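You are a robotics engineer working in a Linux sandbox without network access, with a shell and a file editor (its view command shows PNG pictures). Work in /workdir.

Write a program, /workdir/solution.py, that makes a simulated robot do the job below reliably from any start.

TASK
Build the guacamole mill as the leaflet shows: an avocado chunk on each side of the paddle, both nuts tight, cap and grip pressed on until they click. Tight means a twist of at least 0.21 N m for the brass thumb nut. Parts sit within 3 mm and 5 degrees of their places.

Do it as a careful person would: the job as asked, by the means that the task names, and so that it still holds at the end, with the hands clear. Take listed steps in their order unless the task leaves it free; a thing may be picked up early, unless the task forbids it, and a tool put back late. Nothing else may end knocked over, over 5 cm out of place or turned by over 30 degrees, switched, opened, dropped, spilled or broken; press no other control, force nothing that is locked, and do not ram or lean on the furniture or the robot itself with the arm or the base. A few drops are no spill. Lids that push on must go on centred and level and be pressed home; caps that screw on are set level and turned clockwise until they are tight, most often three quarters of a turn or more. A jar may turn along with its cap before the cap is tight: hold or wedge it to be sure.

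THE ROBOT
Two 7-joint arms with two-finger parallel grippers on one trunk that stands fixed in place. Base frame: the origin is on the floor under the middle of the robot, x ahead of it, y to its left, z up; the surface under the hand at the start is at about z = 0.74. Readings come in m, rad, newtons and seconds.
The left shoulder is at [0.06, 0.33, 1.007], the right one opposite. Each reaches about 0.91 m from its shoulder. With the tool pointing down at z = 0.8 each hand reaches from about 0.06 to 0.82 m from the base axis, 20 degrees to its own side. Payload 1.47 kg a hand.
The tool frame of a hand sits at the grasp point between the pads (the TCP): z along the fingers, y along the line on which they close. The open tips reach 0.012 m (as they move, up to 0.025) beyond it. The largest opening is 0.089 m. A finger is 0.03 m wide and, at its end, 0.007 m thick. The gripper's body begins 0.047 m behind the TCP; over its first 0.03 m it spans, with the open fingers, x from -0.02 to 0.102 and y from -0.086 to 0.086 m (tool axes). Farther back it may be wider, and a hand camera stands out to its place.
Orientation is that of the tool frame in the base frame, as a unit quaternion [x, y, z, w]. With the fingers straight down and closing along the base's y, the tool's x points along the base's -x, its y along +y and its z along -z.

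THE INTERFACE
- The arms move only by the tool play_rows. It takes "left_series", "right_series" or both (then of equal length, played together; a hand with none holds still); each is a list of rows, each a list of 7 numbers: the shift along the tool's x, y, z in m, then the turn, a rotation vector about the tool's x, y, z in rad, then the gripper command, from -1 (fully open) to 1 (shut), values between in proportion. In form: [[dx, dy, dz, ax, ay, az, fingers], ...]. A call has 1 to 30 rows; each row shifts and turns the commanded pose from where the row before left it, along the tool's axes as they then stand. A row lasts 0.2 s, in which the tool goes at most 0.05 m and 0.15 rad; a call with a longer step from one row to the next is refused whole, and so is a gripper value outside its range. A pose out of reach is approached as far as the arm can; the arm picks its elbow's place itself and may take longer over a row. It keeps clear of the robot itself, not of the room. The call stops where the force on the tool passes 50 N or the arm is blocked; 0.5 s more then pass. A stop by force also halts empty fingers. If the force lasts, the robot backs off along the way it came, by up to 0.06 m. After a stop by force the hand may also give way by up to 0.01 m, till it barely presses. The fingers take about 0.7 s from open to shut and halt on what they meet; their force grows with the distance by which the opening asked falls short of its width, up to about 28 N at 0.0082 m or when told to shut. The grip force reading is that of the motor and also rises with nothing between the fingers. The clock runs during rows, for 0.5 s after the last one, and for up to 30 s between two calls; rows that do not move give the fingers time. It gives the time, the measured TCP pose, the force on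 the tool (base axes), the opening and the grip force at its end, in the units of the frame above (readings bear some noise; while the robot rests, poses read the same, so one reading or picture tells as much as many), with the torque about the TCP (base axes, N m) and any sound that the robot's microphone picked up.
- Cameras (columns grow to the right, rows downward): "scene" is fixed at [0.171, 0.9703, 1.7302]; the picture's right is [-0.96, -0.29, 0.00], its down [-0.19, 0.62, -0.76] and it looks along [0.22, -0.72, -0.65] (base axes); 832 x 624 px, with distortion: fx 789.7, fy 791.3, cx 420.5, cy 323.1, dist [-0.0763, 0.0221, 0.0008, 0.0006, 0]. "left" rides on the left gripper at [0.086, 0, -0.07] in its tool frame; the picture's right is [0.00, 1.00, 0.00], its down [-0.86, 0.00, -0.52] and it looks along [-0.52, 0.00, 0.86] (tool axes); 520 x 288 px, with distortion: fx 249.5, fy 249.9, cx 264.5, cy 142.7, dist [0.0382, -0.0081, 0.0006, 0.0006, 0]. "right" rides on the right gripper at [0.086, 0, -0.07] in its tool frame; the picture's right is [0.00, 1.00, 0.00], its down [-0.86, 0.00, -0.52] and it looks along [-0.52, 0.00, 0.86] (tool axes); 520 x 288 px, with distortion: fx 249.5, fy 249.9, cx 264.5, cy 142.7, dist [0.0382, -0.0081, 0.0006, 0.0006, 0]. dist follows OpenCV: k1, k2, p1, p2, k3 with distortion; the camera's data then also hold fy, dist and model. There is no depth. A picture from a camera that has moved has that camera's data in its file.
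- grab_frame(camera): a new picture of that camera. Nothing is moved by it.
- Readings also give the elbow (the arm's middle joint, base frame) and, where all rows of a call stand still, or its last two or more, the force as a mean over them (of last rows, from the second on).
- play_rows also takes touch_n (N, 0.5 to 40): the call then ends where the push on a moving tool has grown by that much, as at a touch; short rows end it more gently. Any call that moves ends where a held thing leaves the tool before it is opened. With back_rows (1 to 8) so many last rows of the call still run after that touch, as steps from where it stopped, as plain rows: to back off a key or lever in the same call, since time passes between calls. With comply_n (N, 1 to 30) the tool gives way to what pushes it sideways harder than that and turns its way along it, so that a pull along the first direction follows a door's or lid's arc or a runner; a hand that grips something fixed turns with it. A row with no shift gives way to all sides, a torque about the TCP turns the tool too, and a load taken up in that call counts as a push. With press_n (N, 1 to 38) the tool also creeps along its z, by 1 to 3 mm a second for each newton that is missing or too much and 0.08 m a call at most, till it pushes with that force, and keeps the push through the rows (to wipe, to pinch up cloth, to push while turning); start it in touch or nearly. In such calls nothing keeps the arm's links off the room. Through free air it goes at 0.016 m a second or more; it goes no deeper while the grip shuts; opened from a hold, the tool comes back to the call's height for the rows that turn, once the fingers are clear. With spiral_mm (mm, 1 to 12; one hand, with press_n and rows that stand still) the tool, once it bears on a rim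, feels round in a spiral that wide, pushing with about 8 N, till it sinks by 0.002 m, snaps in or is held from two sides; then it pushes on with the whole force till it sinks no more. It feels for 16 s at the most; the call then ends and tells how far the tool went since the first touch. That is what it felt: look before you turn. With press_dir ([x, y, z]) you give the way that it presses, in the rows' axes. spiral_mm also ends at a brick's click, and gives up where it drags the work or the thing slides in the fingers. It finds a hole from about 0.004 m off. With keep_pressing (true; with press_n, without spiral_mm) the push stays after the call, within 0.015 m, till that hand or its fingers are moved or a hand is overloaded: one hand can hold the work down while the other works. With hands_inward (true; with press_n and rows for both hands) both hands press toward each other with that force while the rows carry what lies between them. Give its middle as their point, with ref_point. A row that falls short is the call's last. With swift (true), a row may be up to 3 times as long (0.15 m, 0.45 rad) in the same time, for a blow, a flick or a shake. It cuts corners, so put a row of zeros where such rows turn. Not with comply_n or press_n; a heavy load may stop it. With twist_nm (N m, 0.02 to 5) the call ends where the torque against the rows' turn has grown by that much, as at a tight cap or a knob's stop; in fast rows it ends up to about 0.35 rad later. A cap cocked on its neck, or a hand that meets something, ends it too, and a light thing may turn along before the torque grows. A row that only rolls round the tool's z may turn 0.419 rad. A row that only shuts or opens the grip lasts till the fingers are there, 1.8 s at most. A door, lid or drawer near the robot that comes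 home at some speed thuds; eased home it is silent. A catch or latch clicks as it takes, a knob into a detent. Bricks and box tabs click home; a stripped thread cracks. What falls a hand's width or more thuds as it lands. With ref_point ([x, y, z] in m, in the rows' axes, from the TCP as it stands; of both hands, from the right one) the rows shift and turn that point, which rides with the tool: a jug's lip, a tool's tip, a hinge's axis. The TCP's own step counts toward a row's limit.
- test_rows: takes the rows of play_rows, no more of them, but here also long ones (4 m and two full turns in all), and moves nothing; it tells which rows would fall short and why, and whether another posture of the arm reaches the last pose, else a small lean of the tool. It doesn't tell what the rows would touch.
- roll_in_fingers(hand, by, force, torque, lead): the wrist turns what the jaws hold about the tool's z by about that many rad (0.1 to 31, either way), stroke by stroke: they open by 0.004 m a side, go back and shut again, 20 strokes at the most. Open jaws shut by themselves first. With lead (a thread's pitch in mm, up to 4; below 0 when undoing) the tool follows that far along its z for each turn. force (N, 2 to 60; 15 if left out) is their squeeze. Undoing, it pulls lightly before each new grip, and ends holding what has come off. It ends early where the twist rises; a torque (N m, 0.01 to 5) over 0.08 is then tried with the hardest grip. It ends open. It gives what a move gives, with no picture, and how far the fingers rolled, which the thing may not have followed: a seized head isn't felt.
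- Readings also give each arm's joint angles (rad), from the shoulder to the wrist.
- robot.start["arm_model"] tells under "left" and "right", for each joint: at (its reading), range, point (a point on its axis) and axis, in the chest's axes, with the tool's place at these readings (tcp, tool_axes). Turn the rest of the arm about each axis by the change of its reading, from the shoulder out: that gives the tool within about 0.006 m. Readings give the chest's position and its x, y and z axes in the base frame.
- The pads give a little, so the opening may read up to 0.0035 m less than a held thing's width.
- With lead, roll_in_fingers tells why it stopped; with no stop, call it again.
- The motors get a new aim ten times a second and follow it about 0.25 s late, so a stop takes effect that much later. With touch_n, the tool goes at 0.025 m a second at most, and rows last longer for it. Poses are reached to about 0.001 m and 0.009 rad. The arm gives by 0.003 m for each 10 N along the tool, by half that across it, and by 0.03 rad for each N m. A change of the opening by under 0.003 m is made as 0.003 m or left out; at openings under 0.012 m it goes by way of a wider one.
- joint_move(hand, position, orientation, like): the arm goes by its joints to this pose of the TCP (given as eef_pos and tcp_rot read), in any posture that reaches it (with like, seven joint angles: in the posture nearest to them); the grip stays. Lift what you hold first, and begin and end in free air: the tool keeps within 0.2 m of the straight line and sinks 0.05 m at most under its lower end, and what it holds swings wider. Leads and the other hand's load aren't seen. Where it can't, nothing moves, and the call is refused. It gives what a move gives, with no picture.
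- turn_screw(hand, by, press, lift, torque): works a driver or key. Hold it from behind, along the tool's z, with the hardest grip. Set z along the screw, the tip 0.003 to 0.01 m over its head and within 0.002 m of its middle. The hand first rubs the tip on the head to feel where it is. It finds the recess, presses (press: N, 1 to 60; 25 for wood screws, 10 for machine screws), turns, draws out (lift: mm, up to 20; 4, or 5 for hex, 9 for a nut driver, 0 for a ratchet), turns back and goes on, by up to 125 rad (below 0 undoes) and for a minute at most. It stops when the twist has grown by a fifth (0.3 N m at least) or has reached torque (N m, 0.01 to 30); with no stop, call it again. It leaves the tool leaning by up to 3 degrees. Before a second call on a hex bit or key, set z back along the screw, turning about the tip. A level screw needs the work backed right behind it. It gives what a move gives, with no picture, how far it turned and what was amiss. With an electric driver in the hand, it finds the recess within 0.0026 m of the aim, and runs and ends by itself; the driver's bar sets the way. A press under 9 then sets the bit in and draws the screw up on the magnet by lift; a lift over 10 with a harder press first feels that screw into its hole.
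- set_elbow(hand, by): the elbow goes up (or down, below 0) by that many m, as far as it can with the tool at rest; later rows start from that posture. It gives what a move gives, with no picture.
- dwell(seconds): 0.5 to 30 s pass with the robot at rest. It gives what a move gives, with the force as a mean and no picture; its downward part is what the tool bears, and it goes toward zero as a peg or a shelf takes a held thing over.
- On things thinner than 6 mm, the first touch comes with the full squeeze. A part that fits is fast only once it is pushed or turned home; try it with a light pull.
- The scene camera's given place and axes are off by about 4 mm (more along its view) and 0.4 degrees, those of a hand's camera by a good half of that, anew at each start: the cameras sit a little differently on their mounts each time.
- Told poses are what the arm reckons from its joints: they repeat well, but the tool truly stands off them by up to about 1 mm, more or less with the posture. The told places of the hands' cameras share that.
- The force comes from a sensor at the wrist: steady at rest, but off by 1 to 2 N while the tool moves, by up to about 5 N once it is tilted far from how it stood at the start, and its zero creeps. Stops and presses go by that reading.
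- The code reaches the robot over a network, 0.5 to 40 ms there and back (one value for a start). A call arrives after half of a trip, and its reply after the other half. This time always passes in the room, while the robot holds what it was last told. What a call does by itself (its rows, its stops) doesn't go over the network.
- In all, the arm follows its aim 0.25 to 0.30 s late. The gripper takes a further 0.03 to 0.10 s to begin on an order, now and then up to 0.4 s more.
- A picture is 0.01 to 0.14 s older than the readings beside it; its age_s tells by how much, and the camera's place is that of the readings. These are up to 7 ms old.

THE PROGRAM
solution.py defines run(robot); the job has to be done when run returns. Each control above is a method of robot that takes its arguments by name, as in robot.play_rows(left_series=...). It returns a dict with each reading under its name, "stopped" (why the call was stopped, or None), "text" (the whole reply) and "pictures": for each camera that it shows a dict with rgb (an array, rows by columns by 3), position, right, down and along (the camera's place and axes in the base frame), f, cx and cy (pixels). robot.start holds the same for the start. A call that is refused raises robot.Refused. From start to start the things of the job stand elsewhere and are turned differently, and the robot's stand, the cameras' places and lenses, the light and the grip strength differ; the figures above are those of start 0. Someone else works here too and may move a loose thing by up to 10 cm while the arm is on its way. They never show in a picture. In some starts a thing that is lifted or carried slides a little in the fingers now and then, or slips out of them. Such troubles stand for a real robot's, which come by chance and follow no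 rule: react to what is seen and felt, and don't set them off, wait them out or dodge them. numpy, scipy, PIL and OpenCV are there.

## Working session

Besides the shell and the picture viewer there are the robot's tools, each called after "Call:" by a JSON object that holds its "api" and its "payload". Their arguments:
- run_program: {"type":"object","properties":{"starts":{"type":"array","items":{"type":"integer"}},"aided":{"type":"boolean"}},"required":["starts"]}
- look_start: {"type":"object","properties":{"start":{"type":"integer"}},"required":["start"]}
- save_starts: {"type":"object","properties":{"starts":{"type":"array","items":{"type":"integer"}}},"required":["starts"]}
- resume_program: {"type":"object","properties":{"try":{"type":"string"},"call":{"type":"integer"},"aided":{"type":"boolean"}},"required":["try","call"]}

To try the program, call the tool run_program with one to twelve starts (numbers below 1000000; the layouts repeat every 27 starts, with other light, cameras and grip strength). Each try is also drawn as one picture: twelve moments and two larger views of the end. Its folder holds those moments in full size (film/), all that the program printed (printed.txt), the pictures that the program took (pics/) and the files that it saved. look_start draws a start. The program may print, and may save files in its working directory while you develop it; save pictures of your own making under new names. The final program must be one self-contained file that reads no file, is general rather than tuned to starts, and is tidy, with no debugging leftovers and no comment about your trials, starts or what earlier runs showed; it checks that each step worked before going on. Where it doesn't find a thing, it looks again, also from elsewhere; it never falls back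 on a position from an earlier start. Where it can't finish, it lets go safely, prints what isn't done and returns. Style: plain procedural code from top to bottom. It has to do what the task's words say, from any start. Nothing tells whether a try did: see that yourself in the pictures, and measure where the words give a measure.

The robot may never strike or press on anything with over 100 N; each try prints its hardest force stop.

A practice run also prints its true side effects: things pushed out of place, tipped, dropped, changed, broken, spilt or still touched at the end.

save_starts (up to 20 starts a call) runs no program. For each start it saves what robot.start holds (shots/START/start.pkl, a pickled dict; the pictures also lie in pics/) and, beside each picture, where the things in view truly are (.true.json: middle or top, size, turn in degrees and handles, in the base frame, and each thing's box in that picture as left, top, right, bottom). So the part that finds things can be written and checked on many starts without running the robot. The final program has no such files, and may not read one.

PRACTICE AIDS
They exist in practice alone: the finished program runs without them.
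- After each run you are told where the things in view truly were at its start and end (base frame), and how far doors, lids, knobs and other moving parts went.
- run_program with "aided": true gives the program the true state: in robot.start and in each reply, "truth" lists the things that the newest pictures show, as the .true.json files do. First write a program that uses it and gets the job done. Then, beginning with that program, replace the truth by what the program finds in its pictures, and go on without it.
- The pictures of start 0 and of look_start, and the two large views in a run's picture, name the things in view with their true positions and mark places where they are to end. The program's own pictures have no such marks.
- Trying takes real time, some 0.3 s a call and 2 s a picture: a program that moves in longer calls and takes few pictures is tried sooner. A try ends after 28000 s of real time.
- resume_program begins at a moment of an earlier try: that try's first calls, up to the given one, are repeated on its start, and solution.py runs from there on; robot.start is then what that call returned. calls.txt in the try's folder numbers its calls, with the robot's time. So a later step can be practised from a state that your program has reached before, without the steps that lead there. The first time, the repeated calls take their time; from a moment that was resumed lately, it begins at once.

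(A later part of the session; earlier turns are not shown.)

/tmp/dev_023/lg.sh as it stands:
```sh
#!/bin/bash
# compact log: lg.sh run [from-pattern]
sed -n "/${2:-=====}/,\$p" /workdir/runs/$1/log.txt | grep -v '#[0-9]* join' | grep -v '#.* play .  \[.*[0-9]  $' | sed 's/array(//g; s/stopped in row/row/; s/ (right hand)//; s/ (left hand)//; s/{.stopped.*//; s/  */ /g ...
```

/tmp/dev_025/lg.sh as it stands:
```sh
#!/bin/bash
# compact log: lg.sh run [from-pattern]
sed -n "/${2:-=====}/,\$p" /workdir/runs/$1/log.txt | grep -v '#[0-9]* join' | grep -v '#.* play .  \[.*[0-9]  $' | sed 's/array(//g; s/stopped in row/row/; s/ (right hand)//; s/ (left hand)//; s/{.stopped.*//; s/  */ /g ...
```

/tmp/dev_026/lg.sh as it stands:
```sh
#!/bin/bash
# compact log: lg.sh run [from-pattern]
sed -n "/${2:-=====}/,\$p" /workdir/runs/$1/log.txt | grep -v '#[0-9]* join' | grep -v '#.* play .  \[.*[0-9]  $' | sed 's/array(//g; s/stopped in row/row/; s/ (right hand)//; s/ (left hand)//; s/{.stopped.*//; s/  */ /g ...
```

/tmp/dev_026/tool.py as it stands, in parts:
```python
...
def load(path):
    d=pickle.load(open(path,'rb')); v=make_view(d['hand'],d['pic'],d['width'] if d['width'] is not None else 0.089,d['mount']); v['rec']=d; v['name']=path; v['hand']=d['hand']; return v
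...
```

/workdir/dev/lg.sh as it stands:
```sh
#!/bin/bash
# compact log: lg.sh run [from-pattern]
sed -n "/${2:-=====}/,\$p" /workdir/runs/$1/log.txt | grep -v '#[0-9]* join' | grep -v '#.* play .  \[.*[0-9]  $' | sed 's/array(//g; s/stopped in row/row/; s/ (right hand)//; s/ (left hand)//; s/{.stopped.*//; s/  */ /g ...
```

```bash
cd /workdir; sed -n 271,520p dev/70_steps.py
```

```text
    held_aside = np.linalg.norm(push_on_part()[:2]) > 1.3
    log('rod', push_on_part(), way)
    if STATE['aim'][hand] is not start:
        go(hand, start, stride=0.002)
    return held_aside


def lower_into(seat):
    """Lowers the held part into its seat. The bridge goes onto the paddle's shaft first, and with it to the rods."""
    held = STATE['held']
    hand, kind, top = held['hand'], held['part']['kind'], max([0.002, *seat['catches']])
    go(hand, *[tool_for(shifted(seat['pose'], Z * (top + height))) for height in (0.016, 0.01)], stride=0.004, touch_n=8)
    held['weight'] = reading(hand, 'ft_force')
    if 'place' not in seat:
        slide_down(seat, 0 if seat['short'] else -2.5 * MM, 2.5 * MM)
        return
    line_up(seat, top + 3 * MM)
    if kind == 'bridge':
        to_rods = (placed('deck')[0]['pose'] - seat['pose'])[:3, 3] * [1, 1, 0]
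        slide_down(seat, 0.043, 0.045)
        line_up(seat, 0.037)
        slide_down(seat, 0.0315, 0.033)
        go(hand, shifted(STATE['aim'][hand], to_rods), stride=0.001)
    end = 0 if seat['short'] else 2 * MM if kind == 'grip' else -6 * MM
    borne = slide_down(seat, end, LOW_ENOUGH.get(kind, 3.5) * MM)
    if end < 0 and not borne or 'spacer' in kind and not is_on_rod():
        raise Setback(f'the {kind} meets nothing where it should go')
    if kind == 'nut' and height_over(seat) < 3 * MM:
        raise Setback('the nut slides down the rod without taking its thread')


def let_go(seat):
    """Opens the fingers a little and draws the hand straight up."""
    held = STATE['held']
    hand, part, pose = held['hand'], held['part'], held_pose()
    felt = is_held() and not seat['short'] and part['kind'] not in ('nut', 'cap', 'grip')
    set_opening(hand, release_opening(held['width']))
    sag = turn(X * CRANK_SAG * (part['kind'] == 'crank' and 'place' in seat))
    part['pose'] = frame([*pose[:2, 3], seat['pose'][2, 3] - seat['short']], seat['pose'][:3, :3] @ sag)
    part.update(placed='place' in seat, place=seat.get('place'), score=1.0, hand=hand, felt=felt, home=False)
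    STATE.update(held=None, grip=None)
    lift(hand, 0.02, stride=0.005)
    lift(hand, max(seat['rise'] - 0.02, 0.001), stride=0.02)


def set_aside(part):
    """Moves a loose part to a free spot where it is easy to take."""
    found, views = close_look(part)
    plan = found and plan_aside(found)
    if not plan:
        raise Setback(f"there is no way to move the {part['kind']} aside")
    log('aside', part['kind'], plan['hand'], round(plan['cost'], 2), plan['opening'])
    take(found, plan, views)
    seat = carry_to(plan['seats'])
    lower_into(seat)
    let_go(seat)


def draw_out():
    """Raises the held part out of the seat for which it was meant, with a wiggle where it binds."""
    hand, seat = STATE['held']['hand'], STATE['held']['seat']
    for _ in range(5):
        rest = seat['rise'] - height_over(seat)
        if rest < 2 * MM or not move(hand, shifted(STATE['aim'][hand], Z * rest), stride=0.004, touch_n=6):
            return
        wiggle_down(-0.006)


def put_back():
    """Returns the held part to where it was taken."""
    held = STATE['held']
    hand, seat = held['hand'], held['from']
    draw_out()
    check_hold()
    STATE['cradles'].pop(held['part']['kind'], None)
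    travel(hand, tool_for(shifted(seat['pose'], Z * HOVER)))
    go(hand, tool_for(shifted(seat['pose'], Z * 0.025)), stride=0.008)
    sink(seat, -MM, touch=4)
    let_go(seat)


# ---------------------------------------------------------------- making parts fast

def clicked():
    return 'snap' in STATE['heard'] or 'click' in STATE['heard']


def roll(hand, turns, pitch):
    """Turns the nut between the fingers; returns whether the twist has risen to that of a tight nut."""
    reply = command('roll_in_fingers', hand=hand, by=float(turns * 2 * np.pi), force=20, torque=TIGHT, lead=pitch / MM)
    STATE['aim'][hand], stopped = tool_pose(hand), reply['stopped'] or ''
    if 'nothing' in stopped:
        raise Setback('the nut is not between the fingers')
    return 'twist' in stopped


def screw_down(seat):
    """Turns the held nut down its thread till it is tight; one that binds early is backed off and started anew."""
    hand, backed_off = STATE['held']['hand'], False
    for _ in range(8):
        turns = height_over(seat) / THREAD
        tight = roll(hand, np.clip(turns + 0.3, 1.5, 4.9), THREAD if turns > 0.5 else 0.01 * THREAD)
        log('screwed', round(height_over(seat), 4))
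        peek(hand)
        if tight and (height_over(seat) < 2.5 * MM or backed_off):
            return
        if tight:
            backed_off = True
            roll(hand, -1, -THREAD)
    raise Setback('the nut does not get tight')


def press_home():
    """Presses the held cap down till it clicks."""
    hand = STATE['held']['hand']
    for force in (13, 20, 30):
        if not clicked():
            stand_still(hand, 3, press_n=force, press_dir=(-tool_pose(hand)[2, :3]).tolist())
    if not clicked():
        raise Setback('the cap does not click')


def straighten(seat):
    """Turns the held crank to and fro through its play, which brings it and the paddle in line with the bridge."""
    hand, pose = STATE['held']['hand'], held_pose()
    heading = wrap(heading_of(placed('bridge')[0]['pose']), np.pi)
    off = heading - heading_of(pose)
    go(hand, *[nudged(STATE['aim'][hand], pose[:3, 3], np.eye(3), [0, 0, 0, 0, 0, off + side * np.copysign(CRANK_PLAY, off)])
               for side in (1, -1, 0)], stride=0.001)
    seat['pose'][:3, :3] = placed('paddle')[0]['pose'][:3, :3] = turn(Z * heading)


def fasten(seat):
    """Screws down the held nut, straightens the held crank or presses on the held cap."""
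    part = STATE['held']['part']
    if part['kind'] == 'nut':
        screw_down(seat)
    elif part['kind'] == 'crank':
        straighten(seat)
    elif part['kind'] == 'cap':
        press_home()
    part['fast'] = part['kind'] == 'nut' or clicked()


def plan_squeeze():
    """The hand and the level tool pose with one finger under the crank's end and the other over the grip."""
    place, points = places('grip')[0], obstacles(*placed('crank'), *placed('grip'))
    ways = [turn(Z * np.radians(heading)) @ place[:3, 0] for heading in (0, -10, 10, -20, 20, -30, 30, -40, 40)]
    goals = [frame(apply(place, [0, aside, 0.014]) - way * (tip_reach(SQUEEZE_OPENING) - 0.007), np.c_[np.cross(up, way), up, way])
             for way in ways for aside in (0.005, 0.008) for up in (Z, -Z)]
    gaps = np.array([min(gap_to(points, goal @ frame(-Z * back), hand_boxes(SQUEEZE_OPENING)) for back in (0, 0.01, 0.02))
                     for goal in goals])
    plans = []
    for rank, hand in enumerate(HANDS):
        costs = judge(hand, [goal @ frame(-Z * 0.05) for goal in goals], [SQUEEZE_OPENING], obstacles(), 0.04)
        costs[(gaps < MM) | ~postures(hand, goals)[1]] = np.inf
        costs += np.arange(len(goals)) / 30 + rank
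        plans.append((costs.min(), hand, goals[costs.argmin()]))
    cost, hand, goal = min(plans, key=lambda plan: plan[0])
    if not np.isfinite(cost):
        raise Setback('no hand gets round the end of the crank')
    return hand, goal


def squeeze_grip(part):
    """Presses the grip onto its pin between two fingers, since the crank would give way to a push from above."""
    hand, goal = plan_squeeze()
    travel(hand, goal @ frame(-Z * 0.05))
    set_opening(hand, SQUEEZE_OPENING)
    go(hand, goal @ frame(-Z * 0.027), stride=0.008)
    go(hand, shifted(STATE['aim'][hand], Z * (goal[2, 3] - tool_pose(hand)[2, 3])))
    STATE['heard'] = ''
    if not move(hand, STATE['aim'][hand] @ frame(Z * 0.027), stride=0.003, touch_n=2.5):
        peek(hand)
        set_opening(hand, 0)
        stand_still(hand, 3)
        peek(hand)
        set_opening(hand, SQUEEZE_OPENING)
    go(hand, STATE['aim'][hand] @ frame(-Z * 0.05), stride=0.005)
    part['fast'], placed('crank')[0]['home'] = clicked(), False
    if not part['fast']:
        raise Setback('the grip does not click')


# ---------------------------------------------------------------- looking at the mill

def uncovered(part, view):
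    """A picture with the outlines of the parts that sit over a placed part."""
    later = [*PLACES][['base', *PLACES].index(part['kind']):]
    above = [other for kind in later if kind not in ('paddle', 'sieve') for other in placed(kind)]
    return {**view, 'hidden': [outline(view, corners(body_of(other)))[3] for other in above]}


def carry_along(part, pose):
    """Gives a placed part a new pose. The plates go with the rods, so all that is built moves with them;
    cap and grip move with the crank."""
    change = pose @ inverse(part['pose'])
    along = ['base', *PLACES] if part['kind'] in ('base', 'deck', 'bridge') else ['cap', 'grip'] * (part['kind'] == 'crank')
    for other in STATE['parts']:
        if other is part or other['placed'] and other['kind'] in along:
            other['pose'] = change @ other['pose']


def measure(part, view):
    """Finds where a placed part sits; returns the share of its outline that shows."""
    spin = 4 if KINDS[part['kind']]['turns'] < 3 else 0.01
    if part['kind'] == 'paddle' and placed('bridge'):
        pose, share = fit('shaft', part['pose'], [view], (2, 2, 0.01), (0.01, 0.01, 0.01), reaches=(5, 3, 2))
    else:
        pose, share = fit(part['kind'], part['pose'], [uncovered(part, view)], (3, 3, 0.2), (0.02, 0.02, spin), reaches=(8, 5, 3, 2))
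    log('measure', part['kind'], round(share, 2), pose[:3, 3], pose[:3, 3] - part['pose'][:3, 3], round(np.degrees(heading_of(pose)), 1))
    if share > SEEN:
        carry_along(part, pose)
        part['seen by'] = view['hand']
    return share


def find_mill_again(plate, view):
    """Searches a picture for the mill's big plate round where it was. A part that was let go last may have stayed behind."""
    fresh = [(part, part['pose']) for part in placed('bowl') + placed('chunk') if not part['home']]
    shifts, doubt, found = np.linspace(-0.105, 0.105, 7), ((20, 20, 0.2), (0.02, 0.02, 8)), [(plate['pose'], 0.45)]
    guesses = [nudged(plate['pose'], plate['pose'][:3, 3], np.eye(3), [x, y, 0, 0, 0, spin])
               for x in shifts for y in shifts for spin in np.radians(np.linspace(-48, 48, 9))]
    rough = [fit(plate['kind'], guess, [view], *doubt, reaches=(16, 6)) for guess in guesses]
    for guess, _ in sorted(rough, key=lambda fitted: -fitted[1])[:30]:
        carry_along(plate, guess)
        found.append(fit(plate['kind'], guess, [uncovered(plate, view)], *doubt))
    carry_along(plate, max(found, key=lambda fitted: fitted[1])[0])
    log('mill again', round(max(f[1] for f in found), 2), plate['pose'][:3, 3] - found[0][0][:3, 3], round(np.degrees(heading_of(plate['pose'])), 1))
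    for part, before in fresh:
        part['pose'] = max(part['pose'], before, key=lambda pose: fit(part['kind'], pose, [view], (3, 3, 1), (1, 1, 3))[1])


def inspect(hand, kinds, heading=0):
    """Looks at the mill from above; measures its plates, the paddle or the crank, and the placed parts of some kinds."""
    plate = (placed('deck') or placed('base'))[0]
    for count in range(3):
        view = view_of(apply((placed('bridge') or [plate])[0]['pose'], Z * 0.02), 0.22, heading + AHEAD, hand)
        plate['score'] = measure(plate, view)
        if plate['score'] > 0.55:
            break
        if count == 2:
            raise Setback('the mill is not to be seen where it was')
        find_mill_again(plate, view_of(apply(plate['pose'], Z * 0.02), 0.36, count * np.pi / 2 + AHEAD, hand))
    kinds = {*kinds, 'bridge', 'crank' if placed('crank') else 'paddle'} - {plate['kind']}
    for kind in sorted(kinds, key=['base', 'bridge', *PLACES].index):
        for part in placed(kind):
            part['score'] = measure(part, view)
```

```bash
cd /workdir; for r in runs/02[3-6]_start*; do awk '/===== /{tag=$2} tag=="chunk" && /w 0\.0(39|40|41)/{for(i=1;i<=NF;i++) if($i=="w"){printf "%s/%s ", $(i+1), $(i+2)}} END{print ""}' $r/log.txt | sed "s|^|$r |" | cut -c1-420; done; grep -h -i -A12 '"avocado' shots/0/pics/*scene*.true.json | tr -d ' \n' | cut -c1-600; echo; grep -ih "dent\|squash" runs/02*/printed.txt | head
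```

```text
runs/023_start57 
runs/023_start65 
runs/023_start68 
runs/023_start72 
runs/024_start107 
runs/024_start81 
runs/024_start82 
runs/024_start86 
runs/024_start88 
runs/024_start92 
runs/024_start95 
runs/024_start97 
runs/025_start113 
runs/025_start84 
runs/025_start93 
runs/025_start99 
runs/026_start113 
runs/026_start140 
runs/026_start84 
runs/026_start99 
```

```bash
cd /workdir; cat dev/tool.py dev/z.py /tmp/c1.py dev/plantest.py dev/sub.py
```

```text
import sys,pickle,glob,json,os
for f in sorted(glob.glob('/workdir/dev/[1-7][0-9]_*.py')): exec(compile(open(f).read(),f,'exec'))
np.set_printoptions(precision=4,suppress=True,linewidth=170)
log=peek=lambda *a: None
STATE['wood']={}
def start_mount(s,h):
    st=pickle.load(open(f'/workdir/shots/{s}/start.pkl','rb'))
    return calibrate([make_view(h,st['pictures'][h],0.089,CAMERA_MOUNT)])
def oldview(run,name,s,h,w=0.089):
    return make_view(pickle.load(open(f'/workdir/runs/{run}/{name}.pkl','rb')),w,start_mount(s,h))
def rectify(v,o,a,b,ra,rb,res,grid=0.005):
    A,B=np.meshgrid(np.arange(ra[0],ra[1],res),np.arange(rb[1],rb[0],-res))
    uv=project(v,np.array(o)+A[...,None]*np.array(a)+B[...,None]*np.array(b)).astype(np.float32)
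    im=cv2.remap(v['image'],uv[...,0],uv[...,1],cv2.INTER_CUBIC)
    im=(255*(im.clip(0,255)/255)**0.8).astype(np.uint8)[:,:,::-1].copy(); ov=im.copy()
    for k in range(-60,61):
        col=(0,0,255) if k==0 else (255,0,0) if k%2==0 else (255,255,0)
        c=int(round((k*grid-ra[0])/res)); cv2.line(ov,(c,0),(c,im.shape[0]),col,1)
        c=int(round((rb[1]-k*grid)/res)); cv2.line(ov,(0,c),(im.shape[1],c),col,1)
    return cv2.addWeighted(im,0.65,ov,0.35,0)
def side(v,o,ra,rb,res,grid=0.005):
    d=unit((np.array(o)-v['eye'][:3,3])*[1,1,0]); return rectify(v,o,np.cross(d,Z),Z,ra,rb,res,grid)
def tile(ims,out='/workdir/m.png',W=1900):
    rows=[[]];x=0
    for i in ims:
        if x+i.shape[1]>W and rows[-1]: rows.append([]);x=0
        rows[-1].append(i);x+=i.shape[1]+4
    H=sum(max(i.shape[0] for i in r)+4 for r in rows);Wd=max(sum(i.shape[1]+4 for i in r) for r in rows);O=np.zeros((H,Wd,3),np.uint8);y=0
    for r in rows:
        x=0
        for i in r: O[y:y+i.shape[0],x:x+i.shape[1]]=i;x+=i.shape[1]+4
        y+=max(i.shape[0] for i in r)+4
    cv2.imwrite(out,O)
class Fake:
    class Refused(Exception): pass
    def __init__(s,n): s.start=pickle.load(open(f'/workdir/shots/{n}/start.pkl','rb'))
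def load(path):
    d=pickle.load(open(path,'rb')); v=make_view(d['hand'],d['pic'],d['width'] if d['width'] is not None else 0.089,d['mount']); v['rec']=d; v['name']=path; v['hand']=d['hand']; return v
def views(run): return [load(f) for f in sorted(glob.glob(f'/workdir/runs/{run}/v*.pkl'))]
def show(v,scale=1,text=None):
    im=cv2.resize((255*(v['image'].clip(0,255)/255)**0.8).astype(np.uint8)[:,:,::-1],None,fx=scale,fy=scale,interpolation=cv2.INTER_CUBIC).copy()
    cv2.putText(im,text or (os.path.basename(v['name'])[:4]+' '+str(v['rec']['tag'])),(3,14),0,0.5,(0,255,255),1); return im
def tri(*pairs):
    A=np.zeros((3,3));B=np.zeros(3)
    for v,px in pairs:
        d=unit(rays(v,px));M=np.eye(3)-np.outer(d,d);A+=M;B+=M@v['eye'][:3,3]
    return np.linalg.solve(A,B)
NAMES={'mill base':'base','little blue bowl':'bowl','hopper deck':'deck','steel hopper':'hopper','sieve disc':'sieve','mashing paddle':'paddle','peeled avocado chunk':'chunk','bearing bridge':'bridge','black crank':'crank','brass thumb nut':'nut','brass shaft cap':'cap','green crank grip':'grip','long spacer':'long spacer','short spacer':'short spacer','mill leaflet':'leaflet'}
def true_pose(t):
    k=NAMES[t['name']]; b=KINDS[k]['body']; c=(b.min(0)+b.max(0))/2
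    R=turn(Z*np.radians(t['yaw']+90))
    return k,frame(np.array(t['centre'])-R@c,R)
def draw(im,v,kind,pose,scale,col=(0,255,0)):
    for c,sp,px,n in contours(v,kind,pose):
        for p in px: cv2.circle(im,tuple(np.round(((p+.5)*scale-.5)*16).astype(int).tolist()),10,col,-1,cv2.LINE_AA,4)
def crop(im,v,kind,pose,scale,pad=14):
    p=project(v,apply(pose,KINDS[kind]['body'])); lo=np.maximum((p.min(0)-pad)*scale,0).astype(int); hi=np.maximum((p.max(0)+pad)*scale,1).astype(int); return im[lo[1]:hi[1],lo[0]:hi[0]].copy()
def surveys():
    out={}
    for s in (0,1,2,5,7,11,12,14):
        out[s]=[]
        for n,h in (('s0','left'),('s1','right'),('s2','right')):
            v=oldview(f'008_start{s}',n,s,h); v['truth']=pickle.load(open(f'/workdir/runs/008_start{s}/{n}.pkl','rb'))['truth']; v['name']=f'{s}{n}'; v['rec']={'tag':''}; out[s].append(v)
    return out
sys.path.insert(0,'/workdir')
def alltruth(s,V=()):
    T={}
    for f in glob.glob(f'/workdir/shots/{s%27}/pics/*.true.json'):
        for t in json.load(open(f))['things']: T[t['name'],tuple(np.round(t['centre'],2))]=t
    for v in V:
        for t in v.get('truth') or []: T[t['name'],tuple(np.round(t['centre'],2))]=t
    return [t for t in T.values() if t['name'] in NAMES]
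def compare(parts,T):
    o=''; used=set()
    for p in parts:
        b=KINDS[p['kind']]['body']; c=apply(p['pose'],(b.min(0)+b.max(0))/2)
        C=[t for t in T if NAMES[t['name']]==p['kind']]
        if not C: o+=' ?%s(%.2f,%s,L%d)'%(p['kind'],p['score'],np.round(c,3),lean_of(p['pose'])); continue
        t=min(C,key=lambda t:np.linalg.norm(c-t['centre'])); e=(c-t['centre'])*1000; used.add(id(t))
        dl=min(lean_of(p['pose']),180-lean_of(p['pose']))-min(t['tilt'],180-t['tilt'])
        if np.abs(e).max()>3.5 or abs(dl)>6 or p['score']<0.5: o+=' %s(%.2f e%s L%d/%d)'%(p['kind'],p['score'],np.round(e).astype(int),lean_of(p['pose']),t['tilt'])
    for k in KINDS:
        n=sum(p['kind']==k for p in parts)
        if n<KINDS[k]['count'] and k!='leaflet': o+=' MISSING '+k
    return o
def setup(run,s):
    STATE.pop('bench',None); get_ready(Fake(s%27)); V=views(run)
    for v in V: v['truth']=v['rec']['truth']
    p=[p for p in sort_out(sightings('base',V[:2])+sightings('deck',V[:2]),[]) if p['kind']=='base'][0]
    p.update(pose=p['pose'] @ frame(axes=turn(Z * np.pi * (p['pose'][0, 0] < 0))), placed=True)
    STATE['parts'],STATE['bench']=[p],p['pose']
    for v in V: v.pop('clear',None)
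    return V
def overlay(V,parts,scale=1.2):
    ims=[]
    for v in V:
        im=show(v,scale)
        for p in parts: draw(im,v,p['kind'],p['pose'],scale)
        ims.append(im)
    return ims
def why(hand,poses,openings,points,rise):
    poses=np.array(poses); angles,good=postures(hand,poses); above,ga=postures(hand,[shifted(p,Z*rise) for p in poses],angles); ag=arm_gaps(hand,angles,points)
    for i,p in enumerate(poses):
        B=hand_boxes(openings[0]); gs=[min(gap_to(points,shifted(p,Z*h),b[None]) for h in np.linspace(0,rise,3)) for b in B]
        print('   hd %4.0f tilt %2.0f'%(np.degrees(np.arctan2(p[1,0],p[0,0])),180-lean_of(p)),good[i],ga[i],angles[i].round(2),'dq %.2f arm %.3f head %.4f gap %.4f box %d'%(np.abs(above[i]-angles[i]).max(),ag[i],min(headroom(p[None],hand_boxes(o))[0] for o in openings),min(gs),np.argmin(gs)))
def build_to(last):
    for kind in PLACES:
        if kind==last: return
        for n in range(KINDS[kind]['count']):
            L=loose(kind)
            if L: STATE['parts']=[p for p in STATE['parts'] if p is not L[0]]
            STATE['parts'].append({'kind':kind,'pose':places(kind)[n],'placed':True,'score':1,'place':n})
def at(run,n,start=None):
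    v=load(f'/workdir/runs/{run}/v{n:03d}.pkl'); r=v['rec']
    if 'robot' not in STATE: get_ready(Fake(int(run.split('start')[1])%27))
    STATE['parts'],STATE['held']=r['parts'],r['held']; STATE['cradles']=r.get('cradles') or {}; STATE['wood'].update(r.get('wood') or {})
    STATE['bench']=r['bench'] if r.get('bench') is not None else r['parts'][0]['pose']
    return v
def pic(run,n,scale=1.2,model=True):
    v=at(run,n); im=show(v,scale)
    if model:
        for p in STATE['parts']:
            if STATE['held'] and p is STATE['held']['part']: draw(im,v,p['kind'],v['tool']@STATE['held']['pose'],scale,(0,0,255))
            else: draw(im,v,p['kind'],p['pose'],scale)
    return im
exec(open('/workdir/dev/tool.py').read())
import re
def looks(run,a,b):
    return [int(m[1]) for m in re.finditer(r'#(\d+) look',open(f'runs/{run}/log.txt').read()) if a<=int(m[1])<=b]
def zoom(run,n,kind,scale=3,pad=30,model=True):
    v=at(run,n); im=show(v,scale); H=STATE['held']
    P=[(v['tool']@H['pose'] if H and p is H['part'] else p['pose']) for p in STATE['parts'] if p['kind']==kind]
    if model:
        for p in P: draw(im,v,kind,p,scale)
    c=crop(im,v,kind,P[0],scale,pad); cv2.putText(c,str(n),(3,14),0,0.5,(0,255,255),1); return c
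exec(open('/workdir/dev/tool.py').read())
def ck(run,n):
    d=pickle.load(open(f'/workdir/runs/{run}/ck{n:03d}.pkl','rb'))
    get_ready(Fake(int(run.split('start')[1])%27)); STATE['robot'].start.update(d.pop('start')); STATE.update(d)
    for p in STATE['parts']: print('%-13s'%p['kind'],p['placed'],middle_of(p),'lean %.0f hd %.0f'%(lean_of(p['pose']),np.degrees(heading_of(p['pose']))),round(p['score'],2))
exec(open('/workdir/dev/tool.py').read())
import time
def scene(s):
    STATE.pop('bench',None); get_ready(Fake(s)); P=[]
    for t in alltruth(s):
        k,p=true_pose(t)
        if k=='leaflet' or any(q['kind']==k and np.linalg.norm(q['pose'][:2,3]-p[:2,3])<0.005 for q in P): continue
        if t['tilt']>1:
            if t['tilt']<80: continue
            p=resting(k,np.array(t['centre']),np.radians(t['yaw']),90,0.74 if t['centre'][2]<0.756 else 0.752)
        else: p[2,3]=min([0.752,0.761,0.74],key=lambda z:abs(z-p[2,3]))
        P.append({'kind':k,'pose':p,'placed':k=='base','score':1})
    STATE['parts']=P; STATE['bench']=placed('base')[0]['pose']
    P.append({'kind':'leaflet','pose':STATE['bench']@frame([0.17,0.02,-0.012]),'placed':True,'score':1})
def fake_aside(p):
    pl=plan_aside(p); seats=pl and pl['seats']
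    if not pl: return ' %s:NOASIDE'%p['kind']
    c,seat,tool=best_seat(pl['hand'],p['kind'],pl['grip'],seats,obstacles(p)); p['pose']=shifted(tool@inverse(pl['grip']['pose']),-Z*seat['short'])
    return ' %s>%s'%(p['kind'][:6],(apply(inverse(STATE['bench']),middle_of(p))[:2]*1000).astype(int))
if __name__=='__main__':
  for s in map(int,sys.argv[1:]):
    scene(s); o=''; t0=time.time()
    for kind in PLACES:
        if kind=='deck':
            for p in under_deck(): o+=fake_aside(p)
        for n in range(KINDS[kind]['count']):
            L=sorted(loose(kind),key=lambda p:lean_of(p['pose'])); place=free_seats(kind)[0]['place']
            if L:
                p=L[0]; pl=plan_pick(p,GRIPS[kind],free_seats(kind))
                for _ in range(2):
                  if not pl:
                    o+=fake_aside(in_the_way(p) or p); pl=plan_pick(p,GRIPS[kind],free_seats(kind))
                if pl:
                    c,seat,tool=best_seat(pl['hand'],kind,pl['grip'],free_seats(kind),obstacles(p)); place=seat['place']
                    o+=' %s:%s%.1f'%(kind[:3],pl['hand'][0],pl['cost'])
                else: o+=' %s:NOPLAN'%kind
                STATE['parts']=[q for q in STATE['parts'] if q is not p]
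            STATE['parts'].append({'kind':kind,'pose':places(kind)[place],'placed':True,'score':1,'place':place})
    print(s,'%.0fs'%(time.time()-t0),o,flush=True)
def sub(f,a,b):
    s=open('/workdir/dev/'+f).read(); assert s.count(a)==1,(f,a,s.count(a)); open('/workdir/dev/'+f,'w').write(s.replace(a,b))
```

```bash
cd /workdir; for r in runs/02[5-6]_start*; do echo -n "$r "; awk '/===== /{tag=$3} tag=="chunk" && / w 0\.0(39|40|41)/{for(i=1;i<=NF;i++) if($i=="w"){printf "%s/%s ", $(i+1), $(i+2)}} END{print ""}' $r/log.txt | cut -c1-520; done; python3 - <<'P'
import json,glob
for s in (0,1,2,3,4,5):
  for f in glob.glob(f'/workdir/shots/{s}/pics/*scene*.true.json'):
    for t in json.load(open(f))['things']:
        if 'avocado' in t['name']: print(s,t['size'],t['yaw'])
P
grep -ih "dent\|squash" runs/02*/printed.txt | head; grep -m3 "w 0.02[0-9]* 2" runs/026_start84/log.txt | cut -c1-200
```

```text
runs/025_start113 0.0412/1.8 0.0408/2.1 0.0408/2.0 0.0408/1.9 0.0408/2.0 0.0408/2.1 0.0408/2.4 0.0408/2.4 0.0408/1.9 0.0408/2.2 0.0408/1.9 0.0408/2.4 0.0408/2.4 0.0408/2.3 0.0408/2.4 0.0408/2.6 0.0408/2.2 0.0408/2.8 0.0408/2.6 0.0408/2.4 0.0408/2.3 0.0408/2.5 0.0408/2.4 0.0408/2.8 0.0408/3.0 
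runs/025_start84 
runs/025_start93 0.0409/1.9 0.0409/2.7 0.0409/2.4 0.0409/1.8 0.0409/2.1 0.0409/2.0 0.0409/2.4 0.0409/2.3 0.0409/1.8 0.0409/2.0 0.0409/2.4 0.0409/2.7 0.0409/2.3 0.0409/2.7 0.0409/2.9 0.0409/2.8 0.0409/2.1 0.0409/2.6 0.0409/2.8 0.0409/2.9 0.0409/2.6 0.0409/2.2 
runs/025_start99 
runs/026_start113 0.0408/1.7 0.0408/1.7 0.0408/2.6 0.0408/2.0 0.0408/2.7 0.0408/2.5 0.0408/2.1 0.0408/2.7 0.0408/2.2 0.0408/2.1 0.0408/2.0 0.0408/2.2 0.0408/2.9 0.0408/2.7 0.0408/2.2 0.0408/2.5 0.0408/1.9 0.0408/2.5 0.0408/3.0 0.0408/2.4 0.0408/2.3 0.0408/2.5 
runs/026_start140 0.0409/2.4 0.0409/2.5 0.0409/1.3 0.0409/1.9 0.0409/2.2 0.0409/2.0 0.0409/2.2 0.0409/2.2 0.0409/2.3 0.0409/1.9 0.0409/2.3 0.0409/2.8 0.0409/2.0 0.0409/2.6 0.0409/2.3 0.0409/2.3 0.0409/2.4 0.0409/2.6 0.0409/2.5 0.0409/1.7 0.0409/3.0 0.0409/2.4 
runs/026_start84 0.0408/2.3 0.0408/2.5 0.0408/2.7 0.0408/3.1 0.0408/2.8 0.0408/2.8 0.0408/3.0 0.0408/3.0 0.0408/2.3 0.0408/2.4 0.0408/2.6 0.0408/2.7 0.0408/2.8 0.0408/3.0 0.0408/2.4 0.0408/2.5 0.0408/2.1 0.0408/2.7 0.0408/2.7 0.0408/2.5 0.0408/2.7 0.0408/2.8 
runs/026_start99 0.0409/2.9 0.0409/2.6 0.0409/2.9 0.0409/2.5 0.0409/2.2 0.0409/2.9 0.0409/2.9 0.0409/2.8 0.0409/3.1 0.0409/3.0 0.0409/2.4 0.0409/2.8 0.0409/2.8 0.0409/2.6 0.0409/3.3 0.0409/2.8 0.0409/2.0 0.0409/2.8 0.0409/2.1 0.0409/3.0 0.0403/4.4 0.0403/3.4 0.0403/4.4 0.0403/3.8 0.0403/4.3 0.0403/4.2 0.0403/3.5 0.0403/4.1 0.0403/3.9 0.0403/0.4 0.0403/1.2 0.0403/0.9 0.0403/0.7 0.0403/0.8 0.0403/0.9 0.0409/0.7 0.0409/1.2 0.0409/0.9 0.0409/1.1 0.0409/1.3 0.0409/0.6 0.0409/0.8 0.0409/0.8 0.0409/0.9 0.0403/1.2 0.0399/1.1 0.0403/1.4 0.0
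0 [0.042, 0.029, 0.029] -90.0
0 [0.042, 0.029, 0.029] -90.0
1 [0.042, 0.029, 0.029] -91.0
1 [0.042, 0.029, 0.029] -91.0
2 [0.042, 0.029, 0.029] -90.0
2 [0.042, 0.029, 0.029] -90.0
3 [0.042, 0.029, 0.029] -90.0
3 [0.042, 0.029, 0.029] -90.0
4 [0.042, 0.029, 0.029] -90.0
4 [0.042, 0.029, 0.029] -90.0
5 [0.042, 0.029, 0.029] -90.0
5 [0.042, 0.029, 0.029] -90.0
  78.9 #35 play r  [ 0.6814 -0.2352  0.8187] F [0.0, -0.2, 0.1] T [0.01, -0.01, 0.0] w 0.02 25.5  
  80.2 #37 play r  [ 0.6809 -0.2348  0.8306] F [0.2, -0.2, -0.2] T [0.03, 0.02, 0.0] w 0.02 24.7  
  81.6 #38 play r  [ 0.6812 -0.2352  0.8789] F [0.2, -0.4, 0.1] T [0.05, 0.03, 0.0] w 0.02 24.9  
```

```bash
cd /workdir; W=190 dev/lg.sh 026_start99 "chunk checkpoint 639" | grep -v "^ *[0-9.]* #[0-9]* look" | head -120 | cut -c1-190
```

```text
1159.5 ===== chunk checkpoint 639 real 74329
1168.8 #642 play r {'touch_n': 8} [ 0.4619 -0.3208 0.8628] F [-1.0, 0.3, 0.8] T [-0.05, -0.08, -0.06] w 0.0455 0.0 
1168.8 close look chunk [(0.76, [ 0.4938, -0.302 , 0.7665]), 0)]
1175.7 close look chunk [(0.76, [ 0.4939, -0.302 , 0.7665]), 0)]
1175.7 aside chunk right 1.05 0.064
1187.2 #648 play r {'touch_n': 8} [ 0.4888 -0.3017 0.8442] F [-1.1, -0.2, 0.7] T [0.07, -0.16, 0.01] w 0.0455 0.3 
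1188.1 hover chunk 0.9 [0.0001 0. 0. ] 0
1191.1 #652 play r {'touch_n': 4} [ 0.4889 -0.3021 0.8041] F [-1.3, 0.0, 0.6] T [0.03, -0.18, 0.0] w 0.0637 0.0 
1193.0 #653 play r {'touch_n': 4} [ 0.4888 -0.3025 0.7839] F [-1.1, -0.1, 0.7] T [0.05, -0.16, 0.0] w 0.0637 0.0 
1194.2 in hand 0.88 [-0. 0.0005 -0.0003] [ 0.2354 -0.014 -0.0797]
1208.9 #660 play r {'touch_n': 8} [0.4789 0.1376 0.8725] F [-1.1, -0.2, 0.4] T [0.06, -0.15, 0.0] w 0.0409 2.0 
1210.7 #661 play r {'touch_n': 8} [0.4788 0.1379 0.843 ] F [-1.0, -0.3, 0.3] T [0.07, -0.14, 0.0] w 0.0409 2.8 
1210.7 in hand 0.84 [-0.0001 0.0002 -0. ] [0.1367 0.0253 0.0011]
1210.7 in hand 0.84 [-0.0003 0.0003 0.0001] [0.0505 0.5684 0.2665]
1213.8 #663 play r {'touch_n': 8} [0.4789 0.138 0.7958] F [-1.1, -0.2, 0.3] T [0.07, -0.15, 0.0] w 0.0409 2.1 
1215.9 #664 play r {'touch_n': 2.5} [0.4792 0.1383 0.7838] F [-0.9, -0.3, 0.8] T [0.08, -0.17, -0.01] w 0.0409 3.0 row 7: TOUCH 
1215.9 height -0.0002 [0.0003 0.0012] True
1219.5 ===== chunk checkpoint 667 real 74422
1225.2 close look chunk [(0.81, [0.484 , 0.1372, 0.7665]), 0)]
1234.8 close look chunk [(0.82, [0.4842, 0.1371, 0.7665]), 0)]
1234.8 aside chunk left 2.58 0.064
1244.1 hover chunk 1.0 [ 0.0004 0.0009 -0.0003] 0
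1247.0 #677 play l {'touch_n': 4} [0.4799 0.1376 0.8036] F [-0.5, 0.3, -0.3] T [-0.01, -0.09, 0.0] w 0.0644 0.1 
1249.0 #678 play l {'touch_n': 4} [0.4797 0.1378 0.7835] F [-0.1, 0.0, 0.3] T [0.02, -0.03, 0.0] w 0.0644 0.0 
1249.9 in hand 0.91 [-0.0001 0.0007 -0.0004] [ 0.2562 -0.0222 -0.1426]
1262.8 #685 play l {'touch_n': 8} [0.5398 0.0787 0.8715] F [-0.1, -0.1, -0.2] T [0.03, -0.04, 0.01] w 0.0403 4.2 
1264.5 #686 play l {'touch_n': 8} [0.5398 0.0786 0.843 ] F [-0.4, 0.2, -0.3] T [-0.01, -0.07, 0.01] w 0.0403 3.5 
1264.5 in hand 0.89 [-0. 0.0003 0.0001] [ 0.224 -0.0609 -0.093 ]
1264.5 in hand 0.89 [-0.0002 0.0003 0.0006] [ 0.1283 -1.3586 0.0172]
1267.7 #688 play l {'touch_n': 8} [0.5396 0.0788 0.7935] F [-0.3, 0.1, -0.5] T [0.0, -0.05, 0.01] w 0.0403 4.1 
1269.7 #689 play l {'touch_n': 2.5} [0.5401 0.079 0.784 ] F [0.0, 0.2, 0.2] T [-0.04, -0.04, 0.0] w 0.0403 3.9 row 7: TOUCH 
1269.7 height 0.0002 [0.0001 0.0012] True
1273.3 ===== chunk checkpoint 692 real 74519
1283.3 #695 play l {'touch_n': 8} [0.5073 0.0786 0.8689] F [-0.3, 0.0, -0.1] T [0.04, -0.05, 0.0] w 0.0458 0.0 
1284.0 #696 play l {'touch_n': 8} [0.5074 0.0783 0.8648] F [-0.2, 0.2, 0.1] T [0.01, -0.04, 0.0] w 0.0458 0.1 
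1284.0 close look chunk [(0.82, [0.5451, 0.078 , 0.7665]), 0)]
1302.6 #700 play l {'touch_n': 8} [0.5075 0.0779 0.8629] F [-0.1, 0.2, -0.1] T [0.0, -0.05, -0.01] w 0.0458 0.0 
1302.6 close look chunk [(0.82, [0.5452, 0.0782, 0.7665]), 0)]
1302.6 aside chunk left 0.93 0.064
1315.0 #704 play l {'touch_n': 8} [0.5459 0.0778 0.8555] F [0.0, 0.0, -0.1] T [0.02, -0.02, 0.01] w 0.0458 0.0 
1315.7 #705 play l {'touch_n': 8} [0.5458 0.0781 0.8504] F [-0.1, 0.1, -0.1] T [0.01, -0.03, 0.01] w 0.0458 0.1 
1316.6 hover chunk 0.91 [ 0.0005 0.0003 -0.0004] 0
1319.6 #709 play l {'touch_n': 4} [0.5458 0.0783 0.8099] F [-0.7, 0.1, 0.1] T [0.01, -0.13, 0.01] w 0.064 0.1 
1321.5 #710 play l {'touch_n': 4} [0.5454 0.0783 0.7888] F [-0.1, 0.1, -0.1] T [0.01, -0.03, 0.01] w 0.064 0.0 
1323.2 #711 play l [0.5453 0.0784 0.7889] F [-0.1, -0.1, -0.4] T [0.05, -0.03, 0.01] w 0.0403 0.4 row 1: the held thing left the tool 
1323.2 in hand 0.7 [-0. 0.0007 0.0001] [ 0.4952 -0.0586 -0.2879]
1327.6 in hand 0.86 [-0. 0.0002 0.0001] [ 0.2726 0.0219 -0.1225]
1327.6 in hand 0.86 [-0.0004 0.0002 0.0004] [ 0.25 0.0176 -0.3068]
1330.8 #717 play l {'touch_n': 8} [0.4535 0.1971 0.8006] F [-0.2, 0.2, -0.2] T [0.0, -0.04, 0.0] w 0.0403 0.8 
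1332.7 #718 play l {'touch_n': 2.5} [0.4539 0.1971 0.7876] F [-0.5, 0.0, 1.1] T [0.05, -0.06, 0.01] w 0.0403 0.9 
1332.7 height -0.0016 [0.0005 0.0003] False
1336.3 ===== chunk checkpoint 721 real 74619
1338.6 close look chunk [(0.81, [0.4534, 0.1957, 0.7665]), 0)]
1345.4 close look chunk [(0.8, [0.4532, 0.1957, 0.7665]), 0)]
1345.4 aside chunk left 1.37 0.064
1351.7 hover chunk 0.89 [ 0.0005 0.0006 -0.0004] 0
1354.6 #730 play l {'touch_n': 4} [0.4488 0.1959 0.8034] F [-0.3, 0.2, -0.3] T [0.0, -0.05, 0.02] w 0.0644 0.0 
1356.5 #731 play l {'touch_n': 4} [0.4491 0.196 0.7827] F [0.0, 0.1, -0.2] T [0.01, -0.02, 0.01] w 0.0644 0.2 
1357.5 in hand 0.74 [-0.0001 0.0004 -0.0004] [ 0.1695 -0.0199 -0.0851]
1369.4 #738 play l {'touch_n': 8} [0.5104 0.0974 0.849 ] F [0.0, 0.2, -0.5] T [0.0, 0.0, 0.01] w 0.0409 0.6 
1370.2 #739 play l {'touch_n': 8} [0.5102 0.0981 0.8444] F [0.0, 0.1, -0.6] T [0.01, -0.02, 0.01] w 0.0409 0.8 
1370.2 in hand 0.84 [-0.0001 0.0002 -0. ] [ 0.1845 -0.018 -0.0639]
1370.2 in hand 0.9 [-0.0005 0.0003 0.0005] [ 0.1396 -0.6333 -0.0618]
1373.3 #741 play l {'touch_n': 8} [0.5104 0.0976 0.7966] F [0.0, 0.0, -0.6] T [0.03, -0.01, 0.01] w 0.0409 0.8 
1375.7 #742 play l {'touch_n': 2.5} [0.5104 0.0976 0.7812] F [-0.3, 0.3, 0.8] T [0.0, -0.05, 0.02] w 0.0409 0.9 
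1375.7 height -0.0019 [0.0002 0.0003] False
1379.3 ===== chunk checkpoint 745 real 74697
1388.3 #748 play l {'touch_n': 8} [0.4777 0.0974 0.8626] F [0.1, -0.1, 0.3] T [0.03, 0.01, 0.02] w 0.0455 0.1 
1388.3 close look chunk [(0.81, [0.5151, 0.0962, 0.7665]), 0)]
1398.1 close look chunk [(0.81, [0.5148, 0.0961, 0.7665]), 0)]
1398.1 aside chunk left 1.53 0.064
1411.4 #754 play l {'touch_n': 8} [0.5155 0.0959 0.8551] F [-0.1, 0.0, -0.3] T [0.02, -0.02, 0.01] w 0.0455 0.0 
1412.2 #755 play l {'touch_n': 8} [0.5151 0.0958 0.8501] F [-0.2, 0.4, -0.4] T [-0.03, -0.04, 0.01] w 0.0455 0.0 
1413.1 hover chunk 0.93 [ 0.0008 0.0007 -0.0004] 0
1416.0 #759 play l {'touch_n': 4} [0.5155 0.0962 0.81 ] F [-0.1, -0.3, 0.0] T [0.06, -0.02, 0.01] w 0.0637 0.0 
1418.0 #760 play l {'touch_n': 4} [0.5152 0.0965 0.7895] F [-0.2, 0.0, -0.1] T [0.02, -0.04, 0.02] w 0.0637 0.0 
1418.9 in hand 0.76 [-0. 0.0004 0. ] [ 0.2588 -0.0176 -0.0601]
1423.2 in hand 0.8 [0.0001 0.0004 0.0001] [ 0.4096 -0.2491 -0.184 ]
1423.2 in hand 0.8 [0.0003 0.0004 0.0002] [ 0.3255 -1.5001 -0.2896]
1426.4 #767 play l {'touch_n': 8} [0.4534 0.1967 0.8012] F [0.0, 0.0, -0.7] T [0.03, -0.01, 0.02] w 0.0399 1.2 
1428.6 #768 play l {'touch_n': 2.5} [0.4538 0.197 0.7889] F [-0.3, 0.2, -0.1] T [-0.02, -0.07, 0.01] w 0.0403 1.9 row 7: TOUCH 
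1428.6 height -0.001 [0.0004 0.0003] True
1432.0 ===== chunk checkpoint 771 real 74784
1434.2 close look chunk [(0.81, [0.4532, 0.1953, 0.7665]), 0)]
1440.9 close look chunk [(0.81, [0.4531, 0.1957, 0.7665]), 0)]
1440.9 aside chunk left 1.37 0.064
1446.7 hover chunk 0.94 [ 0.0007 0.0005 -0.0003] 0
1449.6 #780 play l {'touch_n': 4} [0.4493 0.1961 0.8034] F [-0.4, -0.1, -0.3] T [0.04, -0.08, 0.01] w 0.064 0.1 
1451.6 #781 play l {'touch_n': 4} [0.4494 0.1965 0.7827] F [0.1, 0.2, 0.0] T [0.0, 0.01, 0.01] w 0.064 0.0 
1452.5 in hand 0.85 [-0.0001 0.0006 0. ] [ 0.1983 -0.0128 -0.0806]
1464.3 #788 play l {'touch_n': 8} [0.51 0.0981 0.8487] F [-0.2, 0.2, -0.5] T [0.0, -0.04, 0.02] w 0.0403 0.8 
1465.0 #789 play l {'touch_n': 8} [0.5104 0.0979 0.844 ] F [-0.3, -0.2, -0.4] T [0.05, -0.06, 0.01] w 0.0403 1.1 
1465.0 in hand 0.91 [-0. 0.0003 0.0001] [ 0.2219 -0.0614 -0.0819]
1465.0 in hand 0.9 [-0.0003 0.0004 0.0005] [ 0.1143 -0.5735 0.1548]
1468.2 #791 play l {'touch_n': 8} [0.5104 0.0982 0.7964] F [-0.1, 0.1, 0.0] T [0.01, -0.04, 0.0] w 0.0403 0.7 
1470.4 #792 play l {'touch_n': 2.5} [0.5106 0.0982 0.7811] F [0.2, -0.3, 1.3] T [0.07, -0.01, 0.01] w 0.0403 0.6 
1470.4 height -0.0019 [0.0005 0.0007] False
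1474.0 ===== chunk checkpoint 795 real 74859
1483.0 #798 play l {'touch_n': 8} [0.4778 0.0977 0.8622] F [-0.1, -0.3, -0.5] T [0.07, -0.06, 0.03] w 0.0455 0.0 
1483.0 close look chunk [(0.81, [0.5146, 0.0971, 0.7665]), 0)]
1493.2 close look chunk [(0.82, [0.5144, 0.0969, 0.7664]), 0)]
1493.2 aside chunk left 1.55 0.064
1506.8 #804 play l {'touch_n': 8} [0.5146 0.0966 0.8546] F [-0.1, 0.0, -0.1] T [0.03, -0.03, 0.01] w 0.0455 0.1 
1507.5 #805 play l {'touch_n': 8} [0.5144 0.0973 0.8507] F [-0.2, 0.3, -0.1] T [-0.01, -0.05, 0.01] w 0.0455 0.0 
1508.5 hover chunk 0.96 [ 0.0009 0.0006 -0.0003] 0
1511.4 #809 play l {'touch_n': 4} [0.5151 0.0971 0.81 ] F [0.2, 0.0, -0.1] T [0.03, 0.01, 0.0] w 0.0637 0.0 
1513.3 #810 play l {'touch_n': 4} [0.5149 0.097 0.7894] F [-0.3, 0.1, -0.2] T [0.01, -0.05, 0.01] w 0.0637 0.0 
1514.3 in hand 0.82 [-0.0001 0.0003 -0. ] [ 0.2879 0.0116 -0.1364]
1518.6 in hand 0.82 [0.0001 0.0004 0.0001] [ 0.4259 -0.2027 -0.1734]
1518.6 in hand 0.8 [0.0005 0.0005 0. ] [ 0.362 -2.0543 -0.2946]
1522.0 #817 play l {'touch_n': 8} [0.4539 0.197 0.8015] F [-0.1, -0.1, -0.6] T [0.04, -0.02, 0.01] w 0.0399 1.5 
1524.0 #818 play l {'touch_n': 2.5} [0.4539 0.1967 0.7886] F [-0.6, 0.0, -0.1] T [0.04, -0.1, 0.0] w 0.0399 0.9 row 7: TOUCH 
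1524.0 height -0.0012 [0.0004 0.0003] True
1527.7 ===== chunk checkpoint 821 real 74946
1529.9 close look chunk [(0.81, [0.454 , 0.1957, 0.7665]), 0)]
1536.5 close look chunk [(0.81, [0.4537, 0.1953, 0.7665]), 0)]
1536.5 aside chunk left 1.38 0.064
1542.7 hover chunk 0.92 [ 0.0009 0.0007 -0.0003] 0
1545.6 #830 play l {'touch_n': 4} [0.4496 0.1956 0.8033] F [-0.3, -0.1, -0.5] T [0.04, -0.06, 0.01] w 0.064 0.0 
1547.5 #831 play l {'touch_n': 4} [0.4494 0.1959 0.7833] F [-0.2, -0.1, -0.4] T [0.04, -0.05, 0.0] w 0.064 0.1 
```

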